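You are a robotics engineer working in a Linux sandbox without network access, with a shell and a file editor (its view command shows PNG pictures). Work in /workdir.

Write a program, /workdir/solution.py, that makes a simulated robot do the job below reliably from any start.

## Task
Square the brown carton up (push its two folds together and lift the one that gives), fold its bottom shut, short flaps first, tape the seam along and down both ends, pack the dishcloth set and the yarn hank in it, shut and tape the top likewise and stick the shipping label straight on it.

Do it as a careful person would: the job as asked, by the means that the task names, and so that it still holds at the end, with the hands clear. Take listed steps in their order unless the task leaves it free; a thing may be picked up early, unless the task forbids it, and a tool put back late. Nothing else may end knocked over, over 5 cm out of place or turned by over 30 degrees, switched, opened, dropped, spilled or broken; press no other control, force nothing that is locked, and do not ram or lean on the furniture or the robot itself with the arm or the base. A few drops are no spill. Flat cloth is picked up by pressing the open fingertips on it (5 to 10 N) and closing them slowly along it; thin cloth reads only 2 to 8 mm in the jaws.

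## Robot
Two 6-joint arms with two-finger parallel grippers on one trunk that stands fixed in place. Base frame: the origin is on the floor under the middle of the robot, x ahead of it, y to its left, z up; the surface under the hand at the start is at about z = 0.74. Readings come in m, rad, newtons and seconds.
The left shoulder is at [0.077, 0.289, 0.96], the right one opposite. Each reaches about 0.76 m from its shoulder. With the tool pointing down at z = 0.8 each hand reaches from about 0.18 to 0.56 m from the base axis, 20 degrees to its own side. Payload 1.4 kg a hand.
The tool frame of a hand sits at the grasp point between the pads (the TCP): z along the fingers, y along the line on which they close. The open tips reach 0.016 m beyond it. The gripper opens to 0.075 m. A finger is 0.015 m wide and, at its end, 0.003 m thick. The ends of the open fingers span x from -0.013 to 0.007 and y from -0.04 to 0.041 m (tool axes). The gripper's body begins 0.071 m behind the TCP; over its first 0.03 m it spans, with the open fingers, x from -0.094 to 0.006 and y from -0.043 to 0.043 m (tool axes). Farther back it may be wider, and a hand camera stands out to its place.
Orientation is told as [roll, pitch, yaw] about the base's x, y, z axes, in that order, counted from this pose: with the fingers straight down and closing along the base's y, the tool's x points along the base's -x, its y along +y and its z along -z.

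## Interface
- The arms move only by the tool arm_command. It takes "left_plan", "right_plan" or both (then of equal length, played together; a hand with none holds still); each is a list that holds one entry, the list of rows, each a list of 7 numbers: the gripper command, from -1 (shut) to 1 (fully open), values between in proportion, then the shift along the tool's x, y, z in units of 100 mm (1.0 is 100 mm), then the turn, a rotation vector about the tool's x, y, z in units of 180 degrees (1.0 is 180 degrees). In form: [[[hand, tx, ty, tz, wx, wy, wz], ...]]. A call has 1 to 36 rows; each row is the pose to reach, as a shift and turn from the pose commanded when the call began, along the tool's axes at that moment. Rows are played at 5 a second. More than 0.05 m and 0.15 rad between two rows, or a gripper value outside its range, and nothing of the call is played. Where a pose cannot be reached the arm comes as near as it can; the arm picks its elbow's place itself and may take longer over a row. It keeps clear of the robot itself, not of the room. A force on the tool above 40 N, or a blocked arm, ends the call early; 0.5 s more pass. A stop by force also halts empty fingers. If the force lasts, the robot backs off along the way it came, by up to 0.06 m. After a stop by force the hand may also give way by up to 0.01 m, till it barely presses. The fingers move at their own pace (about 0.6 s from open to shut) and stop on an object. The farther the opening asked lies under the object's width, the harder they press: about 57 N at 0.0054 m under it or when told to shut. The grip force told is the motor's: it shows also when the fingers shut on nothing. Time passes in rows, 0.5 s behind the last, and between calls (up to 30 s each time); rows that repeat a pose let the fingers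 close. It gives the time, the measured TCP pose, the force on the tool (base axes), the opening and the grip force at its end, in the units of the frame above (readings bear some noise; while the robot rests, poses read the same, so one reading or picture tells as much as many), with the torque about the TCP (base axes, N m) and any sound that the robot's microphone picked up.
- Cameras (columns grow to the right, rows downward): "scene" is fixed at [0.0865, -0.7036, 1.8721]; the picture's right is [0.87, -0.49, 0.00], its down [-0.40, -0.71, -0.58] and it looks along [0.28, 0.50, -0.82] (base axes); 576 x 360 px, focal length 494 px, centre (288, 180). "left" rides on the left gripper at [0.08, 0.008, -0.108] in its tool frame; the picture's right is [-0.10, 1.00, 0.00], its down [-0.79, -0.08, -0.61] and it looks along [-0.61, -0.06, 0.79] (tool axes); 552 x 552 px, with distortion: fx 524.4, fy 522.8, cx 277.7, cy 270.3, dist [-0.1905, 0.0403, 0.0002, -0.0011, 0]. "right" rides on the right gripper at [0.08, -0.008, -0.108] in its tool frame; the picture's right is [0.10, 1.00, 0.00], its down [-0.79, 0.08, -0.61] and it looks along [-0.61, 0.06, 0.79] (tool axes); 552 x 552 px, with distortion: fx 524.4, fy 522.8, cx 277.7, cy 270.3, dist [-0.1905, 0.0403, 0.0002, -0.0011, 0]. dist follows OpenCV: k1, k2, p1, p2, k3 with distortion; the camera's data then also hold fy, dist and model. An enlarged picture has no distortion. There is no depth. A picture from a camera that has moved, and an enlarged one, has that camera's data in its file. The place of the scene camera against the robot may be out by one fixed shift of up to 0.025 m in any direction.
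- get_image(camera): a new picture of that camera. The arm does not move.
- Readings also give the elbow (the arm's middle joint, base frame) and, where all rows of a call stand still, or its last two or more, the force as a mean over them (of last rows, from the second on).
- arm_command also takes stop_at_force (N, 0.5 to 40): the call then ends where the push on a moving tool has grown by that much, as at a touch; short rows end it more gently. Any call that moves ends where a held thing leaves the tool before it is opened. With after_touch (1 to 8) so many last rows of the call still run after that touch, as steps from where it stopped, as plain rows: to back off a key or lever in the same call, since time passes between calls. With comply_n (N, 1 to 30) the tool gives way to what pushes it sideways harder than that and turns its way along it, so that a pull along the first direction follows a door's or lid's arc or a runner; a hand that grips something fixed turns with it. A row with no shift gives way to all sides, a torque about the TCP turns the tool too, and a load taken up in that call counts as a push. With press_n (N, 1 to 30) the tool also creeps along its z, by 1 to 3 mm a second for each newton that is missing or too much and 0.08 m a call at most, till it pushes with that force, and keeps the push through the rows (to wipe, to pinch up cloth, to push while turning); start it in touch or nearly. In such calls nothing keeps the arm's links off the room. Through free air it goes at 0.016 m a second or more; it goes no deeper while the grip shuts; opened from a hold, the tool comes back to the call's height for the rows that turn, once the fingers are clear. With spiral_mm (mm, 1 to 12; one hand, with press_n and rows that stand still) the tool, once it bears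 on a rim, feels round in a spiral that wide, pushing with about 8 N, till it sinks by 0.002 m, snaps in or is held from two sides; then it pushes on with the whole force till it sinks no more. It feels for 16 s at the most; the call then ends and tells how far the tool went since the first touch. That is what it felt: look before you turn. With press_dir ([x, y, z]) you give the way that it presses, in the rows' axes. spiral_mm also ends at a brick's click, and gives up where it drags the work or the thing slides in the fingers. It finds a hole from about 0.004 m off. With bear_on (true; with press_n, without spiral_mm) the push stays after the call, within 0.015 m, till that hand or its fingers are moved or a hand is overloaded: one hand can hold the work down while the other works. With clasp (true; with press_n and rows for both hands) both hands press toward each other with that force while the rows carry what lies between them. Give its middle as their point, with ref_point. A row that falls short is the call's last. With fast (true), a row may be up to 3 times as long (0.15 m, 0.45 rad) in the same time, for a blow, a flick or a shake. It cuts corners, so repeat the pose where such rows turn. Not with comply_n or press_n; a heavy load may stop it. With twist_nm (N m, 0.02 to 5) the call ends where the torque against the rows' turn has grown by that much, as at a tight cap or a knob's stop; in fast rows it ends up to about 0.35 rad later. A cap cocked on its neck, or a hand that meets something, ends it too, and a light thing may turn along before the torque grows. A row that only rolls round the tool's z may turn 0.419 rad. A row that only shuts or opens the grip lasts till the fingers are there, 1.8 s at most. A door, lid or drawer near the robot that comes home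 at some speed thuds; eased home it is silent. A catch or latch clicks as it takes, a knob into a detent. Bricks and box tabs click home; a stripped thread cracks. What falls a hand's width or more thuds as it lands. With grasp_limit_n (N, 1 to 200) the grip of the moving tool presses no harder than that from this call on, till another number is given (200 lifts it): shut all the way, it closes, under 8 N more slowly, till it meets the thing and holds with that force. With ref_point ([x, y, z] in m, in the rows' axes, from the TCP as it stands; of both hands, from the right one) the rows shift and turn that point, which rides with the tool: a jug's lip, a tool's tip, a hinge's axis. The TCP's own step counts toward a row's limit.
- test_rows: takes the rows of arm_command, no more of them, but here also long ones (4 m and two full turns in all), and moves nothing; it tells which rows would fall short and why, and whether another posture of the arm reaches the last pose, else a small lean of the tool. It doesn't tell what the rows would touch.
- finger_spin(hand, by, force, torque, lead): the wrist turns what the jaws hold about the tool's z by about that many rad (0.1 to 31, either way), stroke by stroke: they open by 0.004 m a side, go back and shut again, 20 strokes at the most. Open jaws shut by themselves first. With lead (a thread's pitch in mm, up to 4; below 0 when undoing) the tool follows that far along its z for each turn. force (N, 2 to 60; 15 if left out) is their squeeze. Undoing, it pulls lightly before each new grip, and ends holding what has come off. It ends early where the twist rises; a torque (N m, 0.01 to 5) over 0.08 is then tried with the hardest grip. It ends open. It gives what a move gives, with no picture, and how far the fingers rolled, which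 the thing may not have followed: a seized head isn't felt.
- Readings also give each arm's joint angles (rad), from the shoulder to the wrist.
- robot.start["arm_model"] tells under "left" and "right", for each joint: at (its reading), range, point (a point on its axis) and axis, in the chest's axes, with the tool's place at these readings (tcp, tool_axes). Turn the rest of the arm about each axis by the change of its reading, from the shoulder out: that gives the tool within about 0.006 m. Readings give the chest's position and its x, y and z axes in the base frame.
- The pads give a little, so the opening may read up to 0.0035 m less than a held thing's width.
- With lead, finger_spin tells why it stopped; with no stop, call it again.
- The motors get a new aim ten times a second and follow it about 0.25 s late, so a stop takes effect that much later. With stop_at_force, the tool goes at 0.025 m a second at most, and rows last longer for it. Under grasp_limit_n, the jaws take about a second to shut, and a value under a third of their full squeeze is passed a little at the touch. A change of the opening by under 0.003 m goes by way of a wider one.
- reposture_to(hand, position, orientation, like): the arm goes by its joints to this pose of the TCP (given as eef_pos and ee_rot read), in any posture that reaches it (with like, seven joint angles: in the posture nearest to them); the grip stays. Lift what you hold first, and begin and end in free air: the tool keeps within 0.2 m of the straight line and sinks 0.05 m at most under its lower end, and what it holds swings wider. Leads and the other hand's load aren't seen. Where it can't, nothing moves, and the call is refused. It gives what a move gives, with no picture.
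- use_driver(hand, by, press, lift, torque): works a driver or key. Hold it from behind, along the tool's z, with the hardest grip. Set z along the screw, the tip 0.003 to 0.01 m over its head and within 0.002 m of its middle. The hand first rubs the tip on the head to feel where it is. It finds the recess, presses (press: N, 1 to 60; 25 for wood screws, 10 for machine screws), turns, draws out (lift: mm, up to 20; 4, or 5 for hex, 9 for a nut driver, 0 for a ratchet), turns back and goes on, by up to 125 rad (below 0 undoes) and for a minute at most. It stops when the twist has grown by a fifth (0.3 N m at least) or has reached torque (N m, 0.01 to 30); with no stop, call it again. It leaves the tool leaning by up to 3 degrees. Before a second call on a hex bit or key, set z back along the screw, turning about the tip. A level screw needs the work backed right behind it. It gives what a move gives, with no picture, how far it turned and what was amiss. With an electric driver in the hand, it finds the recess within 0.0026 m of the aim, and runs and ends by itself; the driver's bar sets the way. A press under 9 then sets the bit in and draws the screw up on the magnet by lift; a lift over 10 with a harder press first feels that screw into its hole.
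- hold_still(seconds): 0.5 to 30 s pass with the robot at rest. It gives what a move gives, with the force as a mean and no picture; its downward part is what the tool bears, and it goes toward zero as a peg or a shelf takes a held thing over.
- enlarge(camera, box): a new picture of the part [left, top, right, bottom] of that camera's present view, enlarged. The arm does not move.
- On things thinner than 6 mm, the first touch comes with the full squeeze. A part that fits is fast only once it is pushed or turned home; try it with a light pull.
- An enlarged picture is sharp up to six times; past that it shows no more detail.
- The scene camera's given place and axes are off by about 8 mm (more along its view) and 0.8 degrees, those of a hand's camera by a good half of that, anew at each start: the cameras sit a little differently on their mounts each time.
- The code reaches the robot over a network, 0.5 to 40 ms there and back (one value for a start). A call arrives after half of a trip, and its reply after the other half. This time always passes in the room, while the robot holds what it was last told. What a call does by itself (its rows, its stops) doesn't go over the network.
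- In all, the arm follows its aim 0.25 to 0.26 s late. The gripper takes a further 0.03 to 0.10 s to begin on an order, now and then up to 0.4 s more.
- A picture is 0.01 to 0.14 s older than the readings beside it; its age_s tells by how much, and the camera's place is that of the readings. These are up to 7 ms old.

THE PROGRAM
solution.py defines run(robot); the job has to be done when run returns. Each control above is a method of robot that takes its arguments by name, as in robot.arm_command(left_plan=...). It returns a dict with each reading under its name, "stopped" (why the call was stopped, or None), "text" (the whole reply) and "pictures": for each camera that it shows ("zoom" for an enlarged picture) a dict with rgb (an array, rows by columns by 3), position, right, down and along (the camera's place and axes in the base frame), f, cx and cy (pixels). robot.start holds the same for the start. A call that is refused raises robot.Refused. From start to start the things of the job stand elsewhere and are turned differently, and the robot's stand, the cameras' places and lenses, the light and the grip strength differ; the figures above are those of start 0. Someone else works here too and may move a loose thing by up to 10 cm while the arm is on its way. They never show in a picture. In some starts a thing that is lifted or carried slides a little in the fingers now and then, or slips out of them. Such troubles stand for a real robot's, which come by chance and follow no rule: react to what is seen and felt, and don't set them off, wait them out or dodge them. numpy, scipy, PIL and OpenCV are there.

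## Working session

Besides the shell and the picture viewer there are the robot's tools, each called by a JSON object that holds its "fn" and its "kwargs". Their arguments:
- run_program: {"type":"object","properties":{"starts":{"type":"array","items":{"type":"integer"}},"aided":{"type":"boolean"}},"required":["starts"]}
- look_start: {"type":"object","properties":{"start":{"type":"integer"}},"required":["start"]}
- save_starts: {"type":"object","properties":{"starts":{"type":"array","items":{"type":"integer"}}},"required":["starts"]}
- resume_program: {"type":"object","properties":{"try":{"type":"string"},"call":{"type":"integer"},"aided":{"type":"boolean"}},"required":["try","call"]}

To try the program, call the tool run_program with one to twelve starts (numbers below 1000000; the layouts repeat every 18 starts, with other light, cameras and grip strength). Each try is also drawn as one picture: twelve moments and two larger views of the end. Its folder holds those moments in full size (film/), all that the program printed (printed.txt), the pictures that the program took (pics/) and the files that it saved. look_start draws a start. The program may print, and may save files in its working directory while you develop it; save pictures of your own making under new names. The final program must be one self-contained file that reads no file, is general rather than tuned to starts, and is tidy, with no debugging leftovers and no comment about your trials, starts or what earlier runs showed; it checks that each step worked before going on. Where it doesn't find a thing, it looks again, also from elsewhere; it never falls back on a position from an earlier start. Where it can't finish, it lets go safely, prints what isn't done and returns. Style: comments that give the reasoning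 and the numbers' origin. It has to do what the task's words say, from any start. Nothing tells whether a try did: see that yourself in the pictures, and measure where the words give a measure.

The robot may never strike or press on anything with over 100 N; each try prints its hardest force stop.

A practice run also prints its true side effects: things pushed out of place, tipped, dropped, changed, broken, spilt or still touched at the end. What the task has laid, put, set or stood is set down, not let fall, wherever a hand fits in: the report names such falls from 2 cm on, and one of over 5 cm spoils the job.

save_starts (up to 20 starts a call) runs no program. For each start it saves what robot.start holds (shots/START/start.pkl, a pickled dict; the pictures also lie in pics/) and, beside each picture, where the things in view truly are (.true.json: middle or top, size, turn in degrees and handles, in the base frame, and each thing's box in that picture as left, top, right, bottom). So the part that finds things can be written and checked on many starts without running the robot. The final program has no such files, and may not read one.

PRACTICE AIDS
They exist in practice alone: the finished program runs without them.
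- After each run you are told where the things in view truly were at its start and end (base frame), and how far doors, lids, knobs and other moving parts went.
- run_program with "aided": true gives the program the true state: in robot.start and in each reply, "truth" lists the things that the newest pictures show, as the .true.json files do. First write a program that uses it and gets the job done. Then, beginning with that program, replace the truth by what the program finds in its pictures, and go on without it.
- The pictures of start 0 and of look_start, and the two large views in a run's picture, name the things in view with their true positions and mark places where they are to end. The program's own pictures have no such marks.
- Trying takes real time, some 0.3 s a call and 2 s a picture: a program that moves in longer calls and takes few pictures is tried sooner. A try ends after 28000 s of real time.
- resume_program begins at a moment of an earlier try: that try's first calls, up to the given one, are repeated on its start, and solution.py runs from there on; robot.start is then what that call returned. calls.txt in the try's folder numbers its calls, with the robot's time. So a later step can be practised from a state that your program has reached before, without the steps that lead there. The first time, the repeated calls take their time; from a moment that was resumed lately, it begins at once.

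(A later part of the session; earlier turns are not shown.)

{"fn": "run_program", "kwargs": {"starts": [135,136,137,138,139,140,141,142,143,144,145,146]}}

```text
start 135: the program ran to its end; ended at 1207 s after 509 calls; force stops 0; side effects: none; picture: runs/096_start135/film.png
truly, at the start (base frame, m): brown carton middle [0.397, 0.097, 0.742], turned 17.0 degrees; dishcloth set middle [0.369, 0.485, 0.765], turned 158.0 degrees; brown carton inside top [0.411, 0.054, 0.818], turned 17.0 degrees; yarn hank middle [0.605, 0.468, 0.766], turned -172.0 degrees; shipping label middle [0.601, -0.263, 0.815], turned -115.0 degrees; brown carton left bottom flap middle [0.389, 0.005, 0.748], turned to 0.0 degrees (shut 90.0, open 0.0); brown carton left wall middle [0.364, 0.086, 0.748], turned to 2.0 degrees (shut 90.0, open 0.0); brown carton front bottom flap middle [0.424, 0.012, 0.742], turned to 0.0 degrees (shut 90.0, open 0.0); brown carton left top flap middle [0.339, 0.167, 0.748], turned to 0.0 degrees (shut 90.0, open 0.0); brown carton front top flap middle [0.371, 0.182, 0.742], turned to 0.0 degrees (shut 90.0, open 0.0); brown carton back top flap middle [0.514, 0.226, 0.751], turned to 0.0 degrees (shut 90.0, open 0.0); brown carton back wall middle [0.541, 0.141, 0.751], turned to 178.0 degrees (shut 90.0, open 0.0); brown carton back bottom flap middle [0.567, 0.056, 0.751], turned to 0.0 degrees (shut 90.0, open 0.0); red tape gun middle [0.427, -0.321, 0.769], turned -90.0 degrees
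truly, at the end (base frame, m): brown carton middle [0.494, 0.013, 0.792], turned -117.0 degrees; dishcloth set middle [0.388, 0.061, 0.772], turned 63.0 degrees; shipping label middle [0.399, 0.057, 0.845], turned -26.0 degrees; brown carton back top flap middle [0.391, 0.065, 0.843], turned to 90.1 degrees (shut 90.0, open 0.0); brown carton left top flap middle [0.459, 0.113, 0.839], turned to 89.8 degrees (shut 90.0, open 0.0); brown carton front top flap middle [0.46, 0.03, 0.843], turned to 90.1 degrees (shut 90.0, open 0.0); brown carton right top flap middle [0.392, -0.018, 0.839], turned to 89.8 degrees (shut 90.0, open 0.0); brown carton back wall middle [0.357, 0.083, 0.792], turned to 90.2 degrees (shut 90.0, open 0.0); brown carton left wall middle [0.476, 0.147, 0.792], turned to 89.8 degrees (shut 90.0, open 0.0); brown carton right wall middle [0.374, -0.052, 0.792], turned to 89.8 degrees (shut 90.0, open 0.0)
truly, parts that move: brown carton left bottom flap turns from 90 (shut) to 0 (open) degrees: 0 at the start, 0 to 113.6 on the way, 89.7 at the end; brown carton left wall turns from 90 (shut) to 0 (open) degrees: 2 at the start, 2 to 135 on the way, 89.8 at the end; brown carton front bottom flap turns from 90 (shut) to 0 (open) degrees: 0 at the start, 0 to 90.3 on the way, 90 at the end; brown carton left top flap turns from 90 (shut) to 0 (open) degrees: 0 at the start, 0 to 115 on the way, 89.8 at the end; brown carton front top flap turns from 90 (shut) to 0 (open) degrees: 0 at the start, -4.2 to 90.3 on the way, 90.1 at the end; brown carton back top flap turns from 90 (shut) to 0 (open) degrees: 0 at the start, -3.1 to 90.3 on the way, 90.1 at the end; brown carton back wall turns from 90 (shut) to 0 (open) degrees: 178 at the start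, 45 to 178 on the way, 90.2 at the end; brown carton back bottom flap turns from 90 (shut) to 0 (open) degrees: 0 at the start, 0 to 90.3 on the way, 90 at the end
The carton is packed, taped and labelled.

start 136: the program ran to its end; ended at 1129 s after 489 calls; force stops 0; side effects: none; picture: runs/096_start136/film.png
truly, at the start (base frame, m): brown carton middle [0.413, -0.035, 0.742], turned -90.0 degrees; dishcloth set middle [0.346, 0.227, 0.765], turned -68.0 degrees; brown carton inside top [0.368, -0.035, 0.818], turned -90.0 degrees; yarn hank middle [0.506, 0.326, 0.766], turned -78.0 degrees; shipping label middle [0.538, -0.46, 0.815], turned -90.0 degrees; brown carton back bottom flap middle [0.324, -0.185, 0.751], turned to 0.0 degrees (shut 90.0, open 0.0); brown carton front bottom flap middle [0.324, -0.035, 0.742], turned to 0.0 degrees (shut 90.0, open 0.0); brown carton back wall middle [0.413, -0.185, 0.751], turned to 178.0 degrees (shut 90.0, open 0.0); brown carton left bottom flap middle [0.328, 0.0, 0.748], turned to 0.0 degrees (shut 90.0, open 0.0); brown carton left wall middle [0.413, 0.0, 0.748], turned to 2.0 degrees (shut 90.0, open 0.0); brown carton back top flap middle [0.502, -0.185, 0.751], turned to 0.0 degrees (shut 90.0, open 0.0); brown carton front top flap middle [0.502, -0.035, 0.742], turned to 0.0 degrees (shut 90.0, open 0.0); brown carton left top flap middle [0.498, 0.0, 0.748], turned to 0.0 degrees (shut 90.0, open 0.0); red tape gun middle [0.347, -0.484, 0.769], turned -80.0 degrees
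truly, at the end (base frame, m): brown carton middle [0.5, -0.023, 0.792], turned -93.0 degrees; shipping label middle [0.4, -0.023, 0.845], turned -5.0 degrees; brown carton left top flap middle [0.427, 0.055, 0.839], turned to 89.9 degrees (shut 90.0, open 0.0); brown carton back top flap middle [0.384, -0.017, 0.843], turned to 90.2 degrees (shut 90.0, open 0.0); brown carton left wall middle [0.429, 0.093, 0.792], turned to 89.9 degrees (shut 90.0, open 0.0); brown carton right top flap middle [0.419, -0.092, 0.839], turned to 89.9 degrees (shut 90.0, open 0.0); brown carton front top flap middle [0.462, -0.021, 0.843], turned to 90.2 degrees (shut 90.0, open 0.0); brown carton right wall middle [0.416, -0.131, 0.792], turned to 89.9 degrees (shut 90.0, open 0.0); brown carton back wall middle [0.346, -0.015, 0.792], turned to 90.1 degrees (shut 90.0, open 0.0); red tape gun middle [0.346, -0.487, 0.769], turned -80.0 degrees; brown carton right bottom flap middle [0.419, -0.092, 0.745], turned to 89.7 degrees (shut 90.0, open 0.0); label feeder middle [0.564, -0.46, 0.777], turned -90.0 degrees
truly, parts that move: brown carton back bottom flap turns from 90 (shut) to 0 (open) degrees: 0 at the start, 0 to 90.3 on the way, 90 at the end; brown carton front bottom flap turns from 90 (shut) to 0 (open) degrees: 0 at the start, -1.9 to 90.3 on the way, 90 at the end; brown carton back wall turns from 90 (shut) to 0 (open) degrees: 178 at the start, 45 to 178 on the way, 90.1 at the end; brown carton left bottom flap turns from 90 (shut) to 0 (open) degrees: 0 at the start, 0 to 115.8 on the way, 89.7 at the end; brown carton left wall turns from 90 (shut) to 0 (open) degrees: 2 at the start, 2 to 135 on the way, 89.9 at the end; brown carton back top flap turns from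 90 (shut) to 0 (open) degrees: 0 at the start, -1.7 to 90.3 on the way, 90.2 at the end; brown carton front top flap turns from 90 (shut) to 0 (open) degrees: 0 at the start, -4.5 to 90.3 on the way, 90.2 at the end; brown carton left top flap turns from 90 (shut) to 0 (open) degrees: 0 at the start, 0 to 116.3 on the way, 89.9 at the end
The carton is packed, taped and labelled.

start 137: the program ran to its end; ended at 1155 s after 507 calls; force stops 0; side effects: none; picture: runs/096_start137/film.png
truly, at the start (base frame, m): brown carton middle [0.389, 0.113, 0.742], turned -83.0 degrees; dishcloth set middle [0.469, 0.358, 0.765], turned 38.0 degrees; brown carton inside top [0.344, 0.108, 0.818], turned -83.0 degrees; yarn hank middle [0.617, 0.159, 0.766], turned -98.0 degrees; shipping label middle [0.558, -0.256, 0.815], turned -98.0 degrees; brown carton back bottom flap middle [0.319, -0.047, 0.751], turned to 0.0 degrees (shut 90.0, open 0.0); brown carton right bottom flap middle [0.327, -0.081, 0.744], turned to -0.0 degrees (shut 90.0, open 0.0); brown carton right wall middle [0.411, -0.071, 0.744], turned to 2.0 degrees (shut 90.0, open 0.0); brown carton back wall middle [0.407, -0.036, 0.751], turned to 178.0 degrees (shut 90.0, open 0.0); brown carton right top flap middle [0.495, -0.06, 0.744], turned to -0.0 degrees (shut 90.0, open 0.0); brown carton back top flap middle [0.495, -0.025, 0.751], turned to 0.0 degrees (shut 90.0, open 0.0); brown carton left bottom flap middle [0.3, 0.138, 0.748], turned to 0.0 degrees (shut 90.0, open 0.0); brown carton front bottom flap middle [0.301, 0.102, 0.742], turned to 0.0 degrees (shut 90.0, open 0.0); brown carton left wall middle [0.385, 0.148, 0.748], turned to 2.0 degrees (shut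 90.0, open 0.0); brown carton left top flap middle [0.469, 0.158, 0.748], turned to 0.0 degrees (shut 90.0, open 0.0); brown carton front top flap middle [0.477, 0.124, 0.742], turned to 0.0 degrees (shut 90.0, open 0.0)
truly, at the end (base frame, m): brown carton middle [0.5, -0.018, 0.792], turned -93.0 degrees; shipping label middle [0.404, -0.02, 0.845], turned -5.0 degrees; brown carton right top flap middle [0.419, -0.088, 0.839], turned to 89.9 degrees (shut 90.0, open 0.0); brown carton back top flap middle [0.385, -0.012, 0.843], turned to 90.2 degrees (shut 90.0, open 0.0); brown carton left top flap middle [0.427, 0.059, 0.839], turned to 89.9 degrees (shut 90.0, open 0.0); brown carton front top flap middle [0.462, -0.016, 0.843], turned to 90.2 degrees (shut 90.0, open 0.0); brown carton right wall middle [0.417, -0.126, 0.792], turned to 89.9 degrees (shut 90.0, open 0.0); brown carton back wall middle [0.346, -0.01, 0.792], turned to 90.1 degrees (shut 90.0, open 0.0); brown carton left wall middle [0.429, 0.097, 0.792], turned to 89.9 degrees (shut 90.0, open 0.0); red tape gun middle [0.403, -0.376, 0.769], turned -101.0 degrees; label feeder middle [0.586, -0.259, 0.777], turned -99.0 degrees
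truly, parts that move: brown carton back bottom flap turns from 90 (shut) to 0 (open) degrees: 0 at the start, 0 to 90.3 on the way, 90 at the end; brown carton right bottom flap turns from 90 (shut) to 0 (open) degrees: -0 at the start, -0.1 to 112.3 on the way, 89.7 at the end; brown carton right wall turns from 90 (shut) to 0 (open) degrees: 2 at the start, 2 to 135 on the way, 89.9 at the end; brown carton back wall turns from 90 (shut) to 0 (open) degrees: 178 at the start, 45 to 178 on the way, 90.1 at the end; brown carton right top flap turns from 90 (shut) to 0 (open) degrees: -0 at the start, -0 to 113 on the way, 89.9 at the end; brown carton back top flap turns from 90 (shut) to 0 (open) degrees: 0 at the start, -0.9 to 90.3 on the way, 90.2 at the end; brown carton left bottom flap turns from 90 (shut) to 0 (open) degrees: 0 at the start, 0 to 114.3 on the way, 89.7 at the end; brown carton front bottom flap turns from 90 (shut) to 0 (open) degrees: 0 at the start, -0.2 to 90.3 on the way, 90 at the end
The carton is packed, taped and labelled.

start 138: the program ran to its end; ended at 1181 s after 508 calls; force stops 0; side effects: none; picture: runs/096_start138/film.png
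truly, at the start (base frame, m): brown carton middle [0.493, 0.097, 0.742], turned -80.0 degrees; dishcloth set middle [0.361, 0.397, 0.765], turned 120.0 degrees; brown carton inside top [0.449, 0.09, 0.818], turned -80.0 degrees; yarn hank middle [0.565, 0.361, 0.766], turned 33.0 degrees; shipping label middle [0.544, -0.306, 0.815], turned -71.0 degrees; brown carton back bottom flap middle [0.43, -0.066, 0.751], turned to 0.0 degrees (shut 90.0, open 0.0); brown carton right bottom flap middle [0.44, -0.1, 0.744], turned to -0.0 degrees (shut 90.0, open 0.0); brown carton front bottom flap middle [0.405, 0.082, 0.742], turned to 0.0 degrees (shut 90.0, open 0.0); brown carton left bottom flap middle [0.403, 0.117, 0.748], turned to 0.0 degrees (shut 90.0, open 0.0); brown carton left wall middle [0.487, 0.132, 0.748], turned to 2.0 degrees (shut 90.0, open 0.0); brown carton back wall middle [0.518, -0.051, 0.751], turned to 178.0 degrees (shut 90.0, open 0.0); red tape gun middle [0.367, -0.307, 0.769], turned -87.0 degrees; brown carton left top flap middle [0.571, 0.146, 0.748], turned to 0.0 degrees (shut 90.0, open 0.0); brown carton front top flap middle [0.581, 0.112, 0.742], turned to 0.0 degrees (shut 90.0, open 0.0); brown carton back top flap middle [0.605, -0.036, 0.751], turned to 0.0 degrees (shut 90.0, open 0.0); label feeder middle [0.569, -0.298, 0.777], turned -71.0 degrees
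truly, at the end (base frame, m): brown carton middle [0.498, -0.007, 0.792], turned -91.0 degrees; shipping label middle [0.402, -0.01, 0.845], turned -2.0 degrees; brown carton left top flap middle [0.423, 0.068, 0.839], turned to 89.9 degrees (shut 90.0, open 0.0); brown carton back top flap middle [0.382, -0.005, 0.843], turned to 90.2 degrees (shut 90.0, open 0.0); brown carton left wall middle [0.423, 0.106, 0.792], turned to 89.8 degrees (shut 90.0, open 0.0); brown carton front top flap middle [0.459, -0.006, 0.843], turned to 90.1 degrees (shut 90.0, open 0.0); brown carton back wall middle [0.344, -0.004, 0.792], turned to 90.2 degrees (shut 90.0, open 0.0); brown carton right top flap middle [0.419, -0.079, 0.839], turned to 89.9 degrees (shut 90.0, open 0.0); brown carton right wall middle [0.418, -0.117, 0.792], turned to 89.8 degrees (shut 90.0, open 0.0)
truly, parts that move: brown carton back bottom flap turns from 90 (shut) to 0 (open) degrees: 0 at the start, 0 to 90.3 on the way, 90 at the end; brown carton right bottom flap turns from 90 (shut) to 0 (open) degrees: -0 at the start, -0 to 109 on the way, 89.7 at the end; brown carton front bottom flap turns from 90 (shut) to 0 (open) degrees: 0 at the start, -0.3 to 90.3 on the way, 90 at the end; brown carton left bottom flap turns from 90 (shut) to 0 (open) degrees: 0 at the start, 0 to 115 on the way, 89.7 at the end; brown carton left wall turns from 90 (shut) to 0 (open) degrees: 2 at the start, 2 to 135 on the way, 89.8 at the end; brown carton back wall turns from 90 (shut) to 0 (open) degrees: 178 at the start, 45 to 178 on the way, 90.2 at the end; brown carton left top flap turns from 90 (shut) to 0 (open) degrees: 0 at the start, 0 to 116.2 on the way, 89.9 at the end; brown carton front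 top flap turns from 90 (shut) to 0 (open) degrees: 0 at the start, -3.3 to 90.3 on the way, 90.1 at the end
Setback: stopped in row 5 (left hand): the held thing left the tool; the commanded pose is now the measured one
The carton is packed, taped and labelled.

start 139: the program ran to its end; ended at 1155 s after 511 calls; force stops 0; side effects: none; picture: runs/096_start139/film.png
truly, at the start (base frame, m): brown carton middle [0.51, 0.138, 0.742], turned -80.0 degrees; dishcloth set middle [0.47, 0.448, 0.765], turned -109.0 degrees; brown carton inside top [0.466, 0.13, 0.818], turned -80.0 degrees; yarn hank middle [0.689, 0.369, 0.766], turned -112.0 degrees; shipping label middle [0.699, -0.285, 0.815], turned -94.0 degrees; brown carton left bottom flap middle [0.42, 0.158, 0.748], turned to 0.0 degrees (shut 90.0, open 0.0); brown carton front bottom flap middle [0.423, 0.123, 0.742], turned to 0.0 degrees (shut 90.0, open 0.0); brown carton back bottom flap middle [0.449, -0.025, 0.751], turned to 0.0 degrees (shut 90.0, open 0.0); brown carton left wall middle [0.504, 0.173, 0.748], turned to 2.0 degrees (shut 90.0, open 0.0); brown carton right bottom flap middle [0.458, -0.059, 0.744], turned to -0.0 degrees (shut 90.0, open 0.0); brown carton left top flap middle [0.588, 0.187, 0.748], turned to 0.0 degrees (shut 90.0, open 0.0); brown carton back wall middle [0.536, -0.009, 0.751], turned to 178.0 degrees (shut 90.0, open 0.0); brown carton front top flap middle [0.598, 0.154, 0.742], turned to 0.0 degrees (shut 90.0, open 0.0); brown carton back top flap middle [0.624, 0.006, 0.751], turned to 0.0 degrees (shut 90.0, open 0.0); red tape gun middle [0.545, -0.332, 0.769], turned -99.0 degrees
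truly, at the end (base frame, m): brown carton middle [0.52, -0.054, 0.792], turned -118.0 degrees; dishcloth set middle [0.415, -0.005, 0.772], turned 61.0 degrees; shipping label middle [0.431, -0.007, 0.845], turned -26.0 degrees; brown carton back top flap middle [0.418, 0.0, 0.843], turned to 90.1 degrees (shut 90.0, open 0.0); brown carton left top flap middle [0.487, 0.047, 0.839], turned to 89.8 degrees (shut 90.0, open 0.0); brown carton back wall middle [0.385, 0.019, 0.792], turned to 90.2 degrees (shut 90.0, open 0.0); brown carton front top flap middle [0.486, -0.036, 0.843], turned to 90.1 degrees (shut 90.0, open 0.0); brown carton left wall middle [0.505, 0.081, 0.792], turned to 89.8 degrees (shut 90.0, open 0.0); brown carton right top flap middle [0.417, -0.083, 0.839], turned to 89.8 degrees (shut 90.0, open 0.0); brown carton right wall middle [0.399, -0.116, 0.792], turned to 89.8 degrees (shut 90.0, open 0.0); red tape gun middle [0.545, -0.326, 0.769], turned -99.0 degrees
truly, parts that move: brown carton left bottom flap turns from 90 (shut) to 0 (open) degrees: 0 at the start, 0 to 111.5 on the way, 89.7 at the end; brown carton front bottom flap turns from 90 (shut) to 0 (open) degrees: 0 at the start, -0.5 to 90.3 on the way, 90 at the end; brown carton back bottom flap turns from 90 (shut) to 0 (open) degrees: 0 at the start, 0 to 90.3 on the way, 90 at the end; brown carton left wall turns from 90 (shut) to 0 (open) degrees: 2 at the start, 2 to 135 on the way, 89.8 at the end; brown carton right bottom flap turns from 90 (shut) to 0 (open) degrees: -0 at the start, -0 to 98.1 on the way, 89.7 at the end; brown carton left top flap turns from 90 (shut) to 0 (open) degrees: 0 at the start, 0 to 113.9 on the way, 89.8 at the end; brown carton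 back wall turns from 90 (shut) to 0 (open) degrees: 178 at the start, 45 to 178 on the way, 90.2 at the end; brown carton front top flap turns from 90 (shut) to 0 (open) degrees: 0 at the start, -3.3 to 90.3 on the way, 90.1 at the end
Setback: the gun has turned in the fingers
The carton is packed, taped and labelled.

start 140: the program ran to its end; ended at 1283 s after 559 calls; force stops 0; side effects: none; picture: runs/096_start140/film.png
truly, at the start (base frame, m): brown carton middle [0.31, 0.038, 0.742], turned -66.0 degrees; dishcloth set middle [0.256, 0.36, 0.765], turned -56.0 degrees; brown carton inside top [0.269, 0.02, 0.818], turned -66.0 degrees; yarn hank middle [0.504, 0.258, 0.766], turned 77.0 degrees; shipping label middle [0.449, -0.315, 0.815], turned -110.0 degrees; brown carton back bottom flap middle [0.29, -0.135, 0.751], turned to 0.0 degrees (shut 90.0, open 0.0); brown carton left top flap middle [0.373, 0.104, 0.748], turned to 0.0 degrees (shut 90.0, open 0.0); brown carton front bottom flap middle [0.229, 0.002, 0.742], turned to 0.0 degrees (shut 90.0, open 0.0); brown carton back wall middle [0.371, -0.099, 0.751], turned to 178.0 degrees (shut 90.0, open 0.0); brown carton left bottom flap middle [0.218, 0.035, 0.748], turned to 0.0 degrees (shut 90.0, open 0.0); brown carton right bottom flap middle [0.307, -0.166, 0.744], turned to -0.0 degrees (shut 90.0, open 0.0); brown carton left wall middle [0.296, 0.07, 0.748], turned to 2.0 degrees (shut 90.0, open 0.0); brown carton right wall middle [0.385, -0.132, 0.744], turned to 2.0 degrees (shut 90.0, open 0.0); brown carton front top flap middle [0.391, 0.074, 0.742], turned to 0.0 degrees (shut 90.0, open 0.0); brown carton back top flap middle [0.452, -0.063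, 0.751], turned to 0.0 degrees (shut 90.0, open 0.0); brown carton right top flap middle [0.463, -0.097, 0.744], turned to -0.0 degrees (shut 90.0, open 0.0)
truly, at the end (base frame, m): brown carton middle [0.483, -0.057, 0.792], turned -119.0 degrees; dishcloth set middle [0.374, -0.001, 0.772], turned -118.0 degrees; shipping label middle [0.391, -0.016, 0.846], turned -29.0 degrees; brown carton left top flap middle [0.452, 0.045, 0.839], turned to 89.7 degrees (shut 90.0, open 0.0); brown carton back top flap middle [0.383, 0.0, 0.843], turned to 90.0 degrees (shut 90.0, open 0.0); brown carton right top flap middle [0.38, -0.084, 0.839], turned to 89.7 degrees (shut 90.0, open 0.0); brown carton back wall middle [0.349, 0.018, 0.792], turned to 90.1 degrees (shut 90.0, open 0.0); brown carton left wall middle [0.471, 0.079, 0.792], turned to 89.9 degrees (shut 90.0, open 0.0); brown carton front top flap middle [0.45, -0.038, 0.843], turned to 89.5 degrees (shut 90.0, open 0.0); brown carton right wall middle [0.362, -0.117, 0.792], turned to 89.9 degrees (shut 90.0, open 0.0); red tape gun middle [0.287, -0.364, 0.769], turned -75.0 degrees; label feeder middle [0.473, -0.324, 0.777], turned -110.0 degrees
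truly, parts that move: brown carton back bottom flap turns from 90 (shut) to 0 (open) degrees: 0 at the start, 0 to 90.1 on the way, 90 at the end; brown carton left top flap turns from 90 (shut) to 0 (open) degrees: 0 at the start, -1.1 to 119.2 on the way, 89.7 at the end; brown carton front bottom flap turns from 90 (shut) to 0 (open) degrees: 0 at the start, 0 to 90.3 on the way, 90 at the end; brown carton back wall turns from 90 (shut) to 0 (open) degrees: 178 at the start, 45 to 178 on the way, 90.1 at the end; brown carton left bottom flap turns from 90 (shut) to 0 (open) degrees: 0 at the start, 0 to 116.7 on the way, 89.7 at the end; brown carton right bottom flap turns from 90 (shut) to 0 (open) degrees: -0 at the start, -0 to 110.8 on the way, 89.7 at the end; brown carton left wall turns from 90 (shut) to 0 (open) degrees: 2 at the start, 2 to 135 on the way, 89.9 at the end; brown carton right wall turns from 90 (shut) to 0 (open) degrees: 2 at the start, 2 to 135 on the way, 89.9 at the end
Setback: stopped in row 5 (left hand): the held thing left the tool; the commanded pose is now the measured one
The carton is packed, taped and labelled.

start 141: the program ran to its end; ended at 1278 s after 573 calls; force stops 0; side effects: none; picture: runs/096_start141/film.png
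truly, at the start (base frame, m): brown carton middle [0.454, 0.128, 0.742], turned -72.0 degrees; dishcloth set middle [0.473, 0.404, 0.765], turned 110.0 degrees; brown carton inside top [0.412, 0.114, 0.818], turned -72.0 degrees; yarn hank middle [0.633, 0.409, 0.766], turned -98.0 degrees; shipping label middle [0.706, -0.264, 0.815], turned -108.0 degrees; brown carton back bottom flap middle [0.417, -0.042, 0.751], turned to 0.0 degrees (shut 90.0, open 0.0); brown carton front bottom flap middle [0.37, 0.1, 0.742], turned to 0.0 degrees (shut 90.0, open 0.0); brown carton left bottom flap middle [0.363, 0.135, 0.748], turned to 0.0 degrees (shut 90.0, open 0.0); brown carton right bottom flap middle [0.432, -0.074, 0.744], turned to -0.0 degrees (shut 90.0, open 0.0); brown carton back wall middle [0.501, -0.014, 0.751], turned to 178.0 degrees (shut 90.0, open 0.0); brown carton left wall middle [0.443, 0.161, 0.748], turned to 2.0 degrees (shut 90.0, open 0.0); brown carton right wall middle [0.512, -0.048, 0.744], turned to 2.0 degrees (shut 90.0, open 0.0); brown carton left top flap middle [0.524, 0.188, 0.748], turned to 0.0 degrees (shut 90.0, open 0.0); brown carton back top flap middle [0.586, 0.014, 0.751], turned to 0.0 degrees (shut 90.0, open 0.0); brown carton front top flap middle [0.539, 0.156, 0.742], turned to 0.0 degrees (shut 90.0, open 0.0)
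truly, at the end (base frame, m): brown carton middle [0.474, 0.04, 0.792], turned -33.0 degrees; dishcloth set middle [0.42, -0.066, 0.772], turned 150.0 degrees; brown carton inside top [0.432, -0.024, 0.748], turned -33.0 degrees; yarn hank middle [0.458, 0.012, 0.773], turned -33.0 degrees; shipping label middle [0.706, -0.264, 0.815], turned -108.0 degrees; brown carton left top flap middle [0.37, 0.016, 0.841], turned to 87.3 degrees (shut 90.0, open 0.0); brown carton back top flap middle [0.407, -0.064, 0.866], turned to 52.3 degrees (shut 90.0, open 0.0); brown carton front top flap middle [0.457, 0.015, 0.866], turned to 52.4 degrees (shut 90.0, open 0.0); brown carton back wall middle [0.39, -0.089, 0.792], turned to 90.2 degrees (shut 90.0, open 0.0); red tape gun middle [0.555, -0.428, 0.769], turned -71.0 degrees; brown carton right top flap middle [0.494, -0.065, 0.841], turned to 87.2 degrees (shut 90.0, open 0.0); brown carton front bottom flap middle [0.453, 0.008, 0.742], turned to 90.0 degrees (shut 90.0, open 0.0); brown carton back bottom flap middle [0.411, -0.057, 0.742], turned to 90.0 degrees (shut 90.0, open 0.0); brown carton right bottom flap middle [0.494, -0.065, 0.745], turned to 89.7 degrees (shut 90.0, open 0.0); brown carton right wall middle [0.526, -0.085, 0.792], turned to 89.8 degrees (shut 90.0, open 0.0); label feeder middle [0.73, -0.272, 0.777], turned -108.0 degrees
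truly, parts that move: brown carton back bottom flap turns from 90 (shut) to 0 (open) degrees: 0 at the start, 0 to 90.3 on the way, 90 at the end; brown carton front bottom flap turns from 90 (shut) to 0 (open) degrees: 0 at the start, 0 to 90.3 on the way, 90 at the end; brown carton left bottom flap turns from 90 (shut) to 0 (open) degrees: 0 at the start, 0 to 115.1 on the way, 89.7 at the end; brown carton right bottom flap turns from 90 (shut) to 0 (open) degrees: -0 at the start, -0 to 107.9 on the way, 89.7 at the end; brown carton back wall turns from 90 (shut) to 0 (open) degrees: 178 at the start, 45 to 178 on the way, 90.2 at the end; brown carton left wall turns from 90 (shut) to 0 (open) degrees: 2 at the start, 2 to 135 on the way, 89.8 at the end; brown carton right wall turns from 90 (shut) to 0 (open) degrees: 2 at the start, 2 to 135 on the way, 89.8 at the end; brown carton left top flap turns from 90 (shut) to 0 (open) degrees: 0 at the start, 0 to 114.4 on the way, 87.3 at the end
Setback: the fingers did not get hold of the tape gun
Setback: the fingers did not get hold of the tape gun
Setback: stopped in row 36 (right hand): the arm was blocked; the commanded pose is now the measured one
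Setback: stopped in row 36 (right hand): the arm was blocked; the commanded pose is now the measured one
Setback: stopped in row 3 (right hand): the arm was blocked; the commanded pose is now the measured one
Setback: stopped in row 20 (right hand): the arm was blocked; the commanded pose is now the measured one
Setback: stopped in row 3 (right hand): the arm was blocked; the commanded pose is now the measured one
Setback: stopped in row 34 (right hand): the arm was blocked; the commanded pose is now the measured one
Not done: taping the top; putting the gun back; checking the top's tape; laying the label on; pressing the label on

start 142: the program ran to its end; ended at 1158 s after 491 calls; force stops 0; side effects: none; picture: runs/096_start142/film.png
truly, at the start (base frame, m): brown carton middle [0.321, 0.074, 0.742], turned -84.0 degrees; dishcloth set middle [0.284, 0.302, 0.765], turned 119.0 degrees; brown carton inside top [0.277, 0.069, 0.818], turned -84.0 degrees; yarn hank middle [0.512, 0.186, 0.766], turned 114.0 degrees; shipping label middle [0.522, -0.316, 0.815], turned -94.0 degrees; brown carton back bottom flap middle [0.248, -0.085, 0.751], turned to 0.0 degrees (shut 90.0, open 0.0); brown carton back wall middle [0.337, -0.076, 0.751], turned to 178.0 degrees (shut 90.0, open 0.0); brown carton left wall middle [0.317, 0.108, 0.748], turned to 2.0 degrees (shut 90.0, open 0.0); brown carton left top flap middle [0.402, 0.117, 0.748], turned to 0.0 degrees (shut 90.0, open 0.0); brown carton left bottom flap middle [0.233, 0.1, 0.748], turned to 0.0 degrees (shut 90.0, open 0.0); brown carton front bottom flap middle [0.233, 0.064, 0.742], turned to 0.0 degrees (shut 90.0, open 0.0); brown carton back top flap middle [0.425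, -0.066, 0.751], turned to 0.0 degrees (shut 90.0, open 0.0); brown carton front top flap middle [0.409, 0.083, 0.742], turned to 0.0 degrees (shut 90.0, open 0.0); label feeder middle [0.548, -0.318, 0.777], turned -94.0 degrees
truly, at the end (base frame, m): brown carton middle [0.498, -0.024, 0.792], turned -94.0 degrees; shipping label middle [0.401, -0.019, 0.845], turned -4.0 degrees; brown carton left top flap middle [0.426, 0.055, 0.839], turned to 89.9 degrees (shut 90.0, open 0.0); brown carton back top flap middle [0.383, -0.017, 0.843], turned to 90.2 degrees (shut 90.0, open 0.0); brown carton left wall middle [0.429, 0.093, 0.792], turned to 89.8 degrees (shut 90.0, open 0.0); brown carton front top flap middle [0.46, -0.021, 0.843], turned to 90.2 degrees (shut 90.0, open 0.0); brown carton back wall middle [0.345, -0.014, 0.792], turned to 90.2 degrees (shut 90.0, open 0.0); brown carton right top flap middle [0.417, -0.092, 0.839], turned to 89.9 degrees (shut 90.0, open 0.0); red tape gun middle [0.341, -0.436, 0.769], turned -80.0 degrees; brown carton right wall middle [0.414, -0.131, 0.792], turned to 89.8 degrees (shut 90.0, open 0.0)
truly, parts that move: brown carton back bottom flap turns from 90 (shut) to 0 (open) degrees: 0 at the start, 0 to 90.3 on the way, 90 at the end; brown carton back wall turns from 90 (shut) to 0 (open) degrees: 178 at the start, 45 to 178 on the way, 90.2 at the end; brown carton left wall turns from 90 (shut) to 0 (open) degrees: 2 at the start, 2 to 135 on the way, 89.8 at the end; brown carton left top flap turns from 90 (shut) to 0 (open) degrees: 0 at the start, -1.1 to 116.4 on the way, 89.9 at the end; brown carton left bottom flap turns from 90 (shut) to 0 (open) degrees: 0 at the start, 0 to 115.5 on the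 way, 89.7 at the end; brown carton front bottom flap turns from 90 (shut) to 0 (open) degrees: 0 at the start, 0 to 90.3 on the way, 90 at the end; brown carton back top flap turns from 90 (shut) to 0 (open) degrees: 0 at the start, -2.4 to 90.3 on the way, 90.2 at the end; brown carton front top flap turns from 90 (shut) to 0 (open) degrees: 0 at the start, -4.5 to 90.3 on the way, 90.2 at the end
The carton is packed, taped and labelled.

start 143: the program ran to its end; ended at 1155 s after 497 calls; force stops 0; side effects: none; picture: runs/096_start143/film.png
truly, at the start (base frame, m): brown carton middle [0.478, 0.118, 0.742], turned -83.0 degrees; dishcloth set middle [0.352, 0.443, 0.765], turned 96.0 degrees; brown carton inside top [0.433, 0.113, 0.818], turned -83.0 degrees; yarn hank middle [0.535, 0.359, 0.766], turned -34.0 degrees; shipping label middle [0.528, -0.208, 0.815], turned -121.0 degrees; brown carton back bottom flap middle [0.407, -0.041, 0.751], turned to 0.0 degrees (shut 90.0, open 0.0); brown carton right bottom flap middle [0.415, -0.075, 0.744], turned to -0.0 degrees (shut 90.0, open 0.0); brown carton left bottom flap middle [0.389, 0.143, 0.748], turned to 0.0 degrees (shut 90.0, open 0.0); brown carton front bottom flap middle [0.389, 0.108, 0.742], turned to 0.0 degrees (shut 90.0, open 0.0); brown carton left wall middle [0.474, 0.153, 0.748], turned to 2.0 degrees (shut 90.0, open 0.0); brown carton back wall middle [0.495, -0.031, 0.751], turned to 178.0 degrees (shut 90.0, open 0.0); brown carton left top flap middle [0.558, 0.163, 0.748], turned to 0.0 degrees (shut 90.0, open 0.0); brown carton front top flap middle [0.566, 0.128, 0.742], turned to 0.0 degrees (shut 90.0, open 0.0); brown carton back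 top flap middle [0.583, -0.021, 0.751], turned to 0.0 degrees (shut 90.0, open 0.0); label feeder middle [0.55, -0.221, 0.777], turned -121.0 degrees; red tape gun middle [0.354, -0.331, 0.769], turned -77.0 degrees
truly, at the end (base frame, m): brown carton middle [0.494, 0.093, 0.792], turned -114.0 degrees; dishcloth set middle [0.383, 0.136, 0.772], turned 67.0 degrees; shipping label middle [0.403, 0.124, 0.845], turned -24.0 degrees; brown carton left top flap middle [0.453, 0.192, 0.839], turned to 89.8 degrees (shut 90.0, open 0.0); brown carton back top flap middle [0.388, 0.14, 0.843], turned to 90.1 degrees (shut 90.0, open 0.0); brown carton front top flap middle [0.459, 0.109, 0.843], turned to 90.1 degrees (shut 90.0, open 0.0); brown carton left wall middle [0.469, 0.226, 0.792], turned to 89.8 degrees (shut 90.0, open 0.0); brown carton back wall middle [0.353, 0.155, 0.792], turned to 90.2 degrees (shut 90.0, open 0.0); brown carton right top flap middle [0.393, 0.057, 0.839], turned to 89.8 degrees (shut 90.0, open 0.0); red tape gun middle [0.354, -0.334, 0.769], turned -77.0 degrees; brown carton right wall middle [0.378, 0.022, 0.792], turned to 89.8 degrees (shut 90.0, open 0.0); label feeder middle [0.551, -0.221, 0.777], turned -121.0 degrees
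truly, parts that move: brown carton back bottom flap turns from 90 (shut) to 0 (open) degrees: 0 at the start, 0 to 90.3 on the way, 90 at the end; brown carton right bottom flap turns from 90 (shut) to 0 (open) degrees: -0 at the start, -0 to 112.9 on the way, 89.7 at the end; brown carton left bottom flap turns from 90 (shut) to 0 (open) degrees: 0 at the start, 0 to 115.7 on the way, 89.7 at the end; brown carton front bottom flap turns from 90 (shut) to 0 (open) degrees: 0 at the start, 0 to 90.3 on the way, 90 at the end; brown carton left wall turns from 90 (shut) to 0 (open) degrees: 2 at the start, 2 to 135 on the way, 89.8 at the end; brown carton back wall turns from 90 (shut) to 0 (open) degrees: 178 at the start, 45 to 178 on the way, 90.2 at the end; brown carton left top flap turns from 90 (shut) to 0 (open) degrees: 0 at the start, -1.2 to 119.1 on the way, 89.8 at the end; brown carton front top flap turns from 90 (shut) to 0 (open) degrees: 0 at the start, -3.3 to 90.3 on the way, 90.1 at the end
The carton is packed, taped and labelled.

start 144: the program ran to its end; ended at 1167 s after 495 calls; force stops 0; side effects: none; picture: runs/096_start144/film.png
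truly, at the start (base frame, m): brown carton middle [0.488, -0.075, 0.742], turned -70.0 degrees; dishcloth set middle [0.402, 0.171, 0.765], turned -100.0 degrees; brown carton inside top [0.446, -0.09, 0.818], turned -70.0 degrees; yarn hank middle [0.6, 0.201, 0.766], turned -78.0 degrees; shipping label middle [0.603, -0.386, 0.815], turned -78.0 degrees; brown carton left bottom flap middle [0.396, -0.07, 0.748], turned to 0.0 degrees (shut 90.0, open 0.0); brown carton front bottom flap middle [0.404, -0.104, 0.742], turned to 0.0 degrees (shut 90.0, open 0.0); brown carton back bottom flap middle [0.454, -0.246, 0.751], turned to 0.0 degrees (shut 90.0, open 0.0); brown carton left wall middle [0.476, -0.042, 0.748], turned to 2.0 degrees (shut 90.0, open 0.0); brown carton right bottom flap middle [0.47, -0.277, 0.744], turned to -0.0 degrees (shut 90.0, open 0.0); brown carton back wall middle [0.538, -0.216, 0.751], turned to 178.0 degrees (shut 90.0, open 0.0); brown carton left top flap middle [0.556, -0.013, 0.748], turned to 0.0 degrees (shut 90.0, open 0.0); brown carton front top flap middle [0.571, -0.045, 0.742], turned to 0.0 degrees (shut 90.0, open 0.0); brown carton back top flap middle [0.622, -0.186, 0.751], turned to 0.0 degrees (shut 90.0, open 0.0); label feeder middle [0.629, -0.38, 0.777], turned -78.0 degrees; red tape gun middle [0.419, -0.508, 0.769], turned -74.0 degrees
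truly, at the end (base frame, m): brown carton middle [0.5, -0.057, 0.792], turned -119.0 degrees; dishcloth set middle [0.398, -0.004, 0.772], turned 61.0 degrees; shipping label middle [0.415, -0.011, 0.845], turned -30.0 degrees; brown carton back top flap middle [0.399, -0.001, 0.843], turned to 90.1 degrees (shut 90.0, open 0.0); brown carton left top flap middle [0.469, 0.044, 0.839], turned to 89.8 degrees (shut 90.0, open 0.0); brown carton front top flap middle [0.466, -0.039, 0.843], turned to 90.1 degrees (shut 90.0, open 0.0); brown carton back wall middle [0.366, 0.017, 0.792], turned to 90.1 degrees (shut 90.0, open 0.0); brown carton left wall middle [0.487, 0.078, 0.792], turned to 89.9 degrees (shut 90.0, open 0.0); brown carton right top flap middle [0.397, -0.084, 0.839], turned to 89.8 degrees (shut 90.0, open 0.0); brown carton right wall middle [0.378, -0.118, 0.792], turned to 89.9 degrees (shut 90.0, open 0.0)
truly, parts that move: brown carton left bottom flap turns from 90 (shut) to 0 (open) degrees: 0 at the start, 0 to 116.6 on the way, 89.7 at the end; brown carton front bottom flap turns from 90 (shut) to 0 (open) degrees: 0 at the start, -1.6 to 90.3 on the way, 90 at the end; brown carton back bottom flap turns from 90 (shut) to 0 (open) degrees: 0 at the start, 0 to 90.3 on the way, 90 at the end; brown carton left wall turns from 90 (shut) to 0 (open) degrees: 2 at the start, 2 to 135 on the way, 89.9 at the end; brown carton right bottom flap turns from 90 (shut) to 0 (open) degrees: -0 at the start, -0 to 111.6 on the way, 89.7 at the end; brown carton back wall turns from 90 (shut) to 0 (open) degrees: 178 at the start, 45 to 178 on the way, 90.1 at the end; brown carton left top flap turns from 90 (shut) to 0 (open) degrees: 0 at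 the start, 0 to 116.7 on the way, 89.8 at the end; brown carton front top flap turns from 90 (shut) to 0 (open) degrees: 0 at the start, -4.3 to 90.3 on the way, 90.1 at the end
The carton is packed, taped and labelled.

start 145: the program ran to its end; ended at 1167 s after 497 calls; force stops 0; side effects: none; picture: runs/096_start145/film.png
truly, at the start (base frame, m): brown carton middle [0.451, -0.059, 0.742], turned -63.0 degrees; dishcloth set middle [0.436, 0.224, 0.765], turned 95.0 degrees; brown carton inside top [0.411, -0.079, 0.818], turned -63.0 degrees; yarn hank middle [0.662, 0.212, 0.766], turned 168.0 degrees; shipping label middle [0.571, -0.477, 0.815], turned -57.0 degrees; brown carton back bottom flap middle [0.441, -0.233, 0.751], turned to 0.0 degrees (shut 90.0, open 0.0); brown carton front bottom flap middle [0.372, -0.1, 0.742], turned to 0.0 degrees (shut 90.0, open 0.0); brown carton left bottom flap middle [0.359, -0.067, 0.748], turned to 0.0 degrees (shut 90.0, open 0.0); brown carton back wall middle [0.52, -0.192, 0.751], turned to 178.0 degrees (shut 90.0, open 0.0); brown carton left wall middle [0.434, -0.028, 0.748], turned to 2.0 degrees (shut 90.0, open 0.0); brown carton back top flap middle [0.598, -0.151, 0.751], turned to 0.0 degrees (shut 90.0, open 0.0); brown carton left top flap middle [0.51, 0.011, 0.748], turned to 0.0 degrees (shut 90.0, open 0.0); red tape gun middle [0.391, -0.496, 0.769], turned -82.0 degrees; label feeder middle [0.592, -0.463, 0.777], turned -57.0 degrees
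truly, at the end (base frame, m): brown carton middle [0.503, -0.025, 0.792], turned -93.0 degrees; shipping label middle [0.41, -0.02, 0.845], turned -5.0 degrees; brown carton left top flap middle [0.43, 0.053, 0.839], turned to 89.9 degrees (shut 90.0, open 0.0); brown carton back top flap middle [0.388, -0.019, 0.843], turned to 90.2 degrees (shut 90.0, open 0.0); brown carton left wall middle [0.432, 0.091, 0.792], turned to 89.9 degrees (shut 90.0, open 0.0); brown carton front top flap middle [0.465, -0.023, 0.843], turned to 90.2 degrees (shut 90.0, open 0.0); brown carton back wall middle [0.349, -0.017, 0.792], turned to 90.1 degrees (shut 90.0, open 0.0); brown carton right top flap middle [0.422, -0.095, 0.839], turned to 89.9 degrees (shut 90.0, open 0.0); brown carton right wall middle [0.42, -0.133, 0.792], turned to 89.9 degrees (shut 90.0, open 0.0)
truly, parts that move: brown carton back bottom flap turns from 90 (shut) to 0 (open) degrees: 0 at the start, 0 to 90.3 on the way, 90 at the end; brown carton front bottom flap turns from 90 (shut) to 0 (open) degrees: 0 at the start, -1 to 90.3 on the way, 90 at the end; brown carton left bottom flap turns from 90 (shut) to 0 (open) degrees: 0 at the start, 0 to 115.7 on the way, 89.7 at the end; brown carton back wall turns from 90 (shut) to 0 (open) degrees: 178 at the start, 45 to 178 on the way, 90.1 at the end; brown carton left wall turns from 90 (shut) to 0 (open) degrees: 2 at the start, 2 to 135 on the way, 89.9 at the end; brown carton back top flap turns from 90 (shut) to 0 (open) degrees: 0 at the start, -1.8 to 90.3 on the way, 90.2 at the end; brown carton left top flap turns from 90 (shut) to 0 (open) degrees: 0 at the start, -0.1 to 117.8 on the way, 89.9 at the end; brown carton front top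 flap turns from 90 (shut) to 0 (open) degrees: 0 at the start, -4.3 to 90.3 on the way, 90.2 at the end
Setback: stopped in row 8 (right hand): the held thing left the tool; the commanded pose is now the measured one
The carton is packed, taped and labelled.

start 146: the program ran to its end; ended at 1085 s after 471 calls; force stops 0; side effects: none; picture: runs/096_start146/film.png
truly, at the start (base frame, m): brown carton middle [0.295, 0.138, 0.742], turned -72.0 degrees; dishcloth set middle [0.302, 0.361, 0.765], turned -144.0 degrees; brown carton inside top [0.253, 0.124, 0.818], turned -72.0 degrees; yarn hank middle [0.493, 0.282, 0.766], turned -100.0 degrees; shipping label middle [0.472, -0.368, 0.815], turned -78.0 degrees; brown carton back bottom flap middle [0.257, -0.032, 0.751], turned to 0.0 degrees (shut 90.0, open 0.0); brown carton back wall middle [0.341, -0.005, 0.751], turned to 178.0 degrees (shut 90.0, open 0.0); brown carton left top flap middle [0.365, 0.197, 0.748], turned to 0.0 degrees (shut 90.0, open 0.0); brown carton left wall middle [0.284, 0.171, 0.748], turned to 2.0 degrees (shut 90.0, open 0.0); brown carton back top flap middle [0.426, 0.022, 0.751], turned to 0.0 degrees (shut 90.0, open 0.0); brown carton front bottom flap middle [0.211, 0.11, 0.742], turned to 0.0 degrees (shut 90.0, open 0.0); brown carton front top flap middle [0.38, 0.165, 0.742], turned to 0.0 degrees (shut 90.0, open 0.0); brown carton left bottom flap middle [0.204, 0.145, 0.748], turned to 0.0 degrees (shut 90.0, open 0.0); label feeder middle [0.498, -0.362, 0.777], turned -78.0 degrees; red tape gun middle [0.26, -0.426, 0.769], turned -85.0 degrees; pattern card middle [0.688, 0.41, 0.88], turned -90.0 degrees
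truly, at the end (base frame, m): brown carton middle [0.493, -0.025, 0.792], turned -96.0 degrees; shipping label middle [0.397, -0.018, 0.845], turned -5.0 degrees; brown carton left top flap middle [0.423, 0.056, 0.839], turned to 89.8 degrees (shut 90.0, open 0.0); brown carton right top flap middle [0.409, -0.091, 0.839], turned to 89.8 degrees (shut 90.0, open 0.0); brown carton right wall middle [0.406, -0.129, 0.792], turned to 89.9 degrees (shut 90.0, open 0.0); brown carton left wall middle [0.427, 0.094, 0.792], turned to 89.9 degrees (shut 90.0, open 0.0); label feeder middle [0.498, -0.362, 0.777], turned -78.0 degrees; brown carton back top flap middle [0.378, -0.014, 0.843], turned to 90.1 degrees (shut 90.0, open 0.0); red tape gun middle [0.27, -0.427, 0.769], turned -85.0 degrees; brown carton front top flap middle [0.455, -0.021, 0.843], turned to 90.1 degrees (shut 90.0, open 0.0); brown carton back wall middle [0.34, -0.01, 0.792], turned to 90.1 degrees (shut 90.0, open 0.0); pattern card middle [0.688, 0.41, 0.88], turned -90.0 degrees
truly, parts that move: brown carton back bottom flap turns from 90 (shut) to 0 (open) degrees: 0 at the start, 0 to 90.3 on the way, 90 at the end; brown carton back wall turns from 90 (shut) to 0 (open) degrees: 178 at the start, 45 to 178 on the way, 90.1 at the end; brown carton left top flap turns from 90 (shut) to 0 (open) degrees: 0 at the start, 0 to 117.2 on the way, 89.8 at the end; brown carton left wall turns from 90 (shut) to 0 (open) degrees: 2 at the start, 2 to 135 on the way, 89.9 at the end; brown carton back top flap turns from 90 (shut) to 0 (open) degrees: 0 at the start, -2.7 to 90.3 on the way, 90.1 at the end; brown carton front bottom flap turns from 90 (shut) to 0 (open) degrees: 0 at the start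, 0 to 90.3 on the way, 90 at the end; brown carton front top flap turns from 90 (shut) to 0 (open) degrees: 0 at the start, -5 to 90.3 on the way, 90.1 at the end; brown carton left bottom flap turns from 90 (shut) to 0 (open) degrees: 0 at the start, 0 to 116.5 on the way, 89.7 at the end
The carton is packed, taped and labelled.
```

```bash
cd /workdir && ls runs/096_start141 && ls runs/096_start141/pics | wc -l && ls runs/096_start141/pics | tail -30 | tr '\n' ' ' && tail -130 runs/096_start141/calls.txt | cut -c1-170
```

```text
calls.txt
film
film.png
pics
printed.txt
solution.py
268
537_right.json 537_right.png 547_zoom.json 547_zoom.png 549_zoom.json 549_zoom.png 554_right.json 554_right.png 556_right.json 556_right.png 558_right.json 558_right.png 569_zoom.json 569_zoom.png 572_zoom.json 572_zoom.png 580_zoom.json 580_zoom.png 582_zoom.json 582_zoom.png 602_zoom.json 602_zoom.png 607_zoom.json 607_zoom.png 615_zoom.json 615_zoom.png 617_zoom.json 617_zoom.png 624_right.json 624_right.png 444 1008.0 s arm_command
445 1008.0 s get_image
446 1009.0 s arm_command
447 1009.1 s get_image
448 1009.9 s arm_command
449 1010.0 s get_image
450 1012.6 s arm_command
451 1013.9 s arm_command
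452 1014.9 s arm_command
453 1014.9 s get_image
454 1017.5 s arm_command
455 1018.9 s arm_command
456 1019.6 s arm_command
457 1019.6 s get_image
458 1022.5 s arm_command
459 1023.8 s arm_command
460 1024.9 s arm_command
461 1027.1 s arm_command
462 1029.2 s arm_command
463 1031.3 s arm_command
464 1034.5 s arm_command
465 1038.1 s arm_command
466 1038.1 s enlarge
467 1041.0 s arm_command
468 1041.0 s enlarge
469 1042.8 s arm_command
470 1044.6 s arm_command
471 1045.6 s arm_command
472 1049.4 s arm_command
473 1049.5 s get_image
474 1052.1 s arm_command
475 1053.4 s arm_command
476 1054.5 s arm_command
477 1054.5 s get_image
478 1057.1 s arm_command
479 1058.5 s arm_command
480 1061.0 s arm_command
481 1061.0 s get_image
482 1062.1 s arm_command
483 1062.1 s get_image
484 1063.2 s arm_command
485 1063.2 s get_image
486 1065.6 s arm_command
487 1066.9 s arm_command
488 1068.0 s arm_command
489 1070.0 s arm_command
490 1072.1 s arm_command
491 1074.3 s arm_command
492 1077.5 s arm_command
493 1081.7 s arm_command
494 1081.7 s enlarge
495 1084.5 s arm_command
496 1084.5 s enlarge
497 1086.3 s arm_command
498 1088.2 s arm_command
499 1089.7 s arm_command
500 1094.0 s arm_command
501 1094.1 s get_image
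502 1098.0 s arm_command
503 1098.0 s get_image
504 1105.1 s arm_command
505 1105.2 s get_image
506 1117.0 s arm_command
507 1118.2 s arm_command
508 1120.3 s arm_command
509 1121.4 s arm_command
510 1123.6 s arm_command
511 1124.3 s reposture_to
512 1127.5 s arm_command
513 1128.3 s reposture_to
514 1130.8 s arm_command
515 1130.8 s enlarge
516 1136.3 s arm_command
517 1141.3 s arm_command
518 1141.3 s enlarge
519 1142.7 s arm_command
520 1144.2 s arm_command
521 1146.7 s arm_command
522 1147.8 s arm_command
523 1149.7 s arm_command
524 1156.3 s arm_command
525 1161.2 s arm_command
526 1161.2 s enlarge
527 1164.1 s arm_command
528 1164.2 s enlarge
529 1165.9 s arm_command
530 1167.8 s arm_command
531 1168.7 s arm_command
532 1181.4 s arm_command
533 1183.1 s arm_command
534 1184.2 s arm_command
535 1184.9 s arm_command
536 1186.1 s arm_command
537 1188.2 s arm_command
538 1189.0 s reposture_to
539 1192.1 s arm_command
540 1192.9 s reposture_to
541 1197.9 s arm_command
542 1199.6 s arm_command
543 1200.7 s arm_command
544 1201.8 s arm_command
545 1203.0 s arm_command
546 1204.7 s arm_command
547 1204.8 s enlarge
548 1206.6 s reposture_to
549 1212.7 s arm_command
550 1213.4 s reposture_to
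551 1220.6 s arm_command
552 1220.6 s enlarge
553 1221.6 s arm_command
554 1222.9 s arm_command
555 1225.5 s arm_command
556 1226.6 s arm_command
557 1228.4 s arm_command
558 1233.9 s arm_command
559 1238.9 s arm_command
560 1238.9 s enlarge
561 1241.7 s arm_command
562 1241.8 s enlarge
563 1243.5 s arm_command
564 1245.4 s arm_command
565 1246.3 s arm_command
566 1258.6 s arm_command
567 1260.1 s arm_command
568 1260.1 s get_image
569 1271.9 s arm_command
570 1273.0 s arm_command
571 1275.1 s arm_command
572 1276.3 s arm_command
573 1278.4 s arm_command
```

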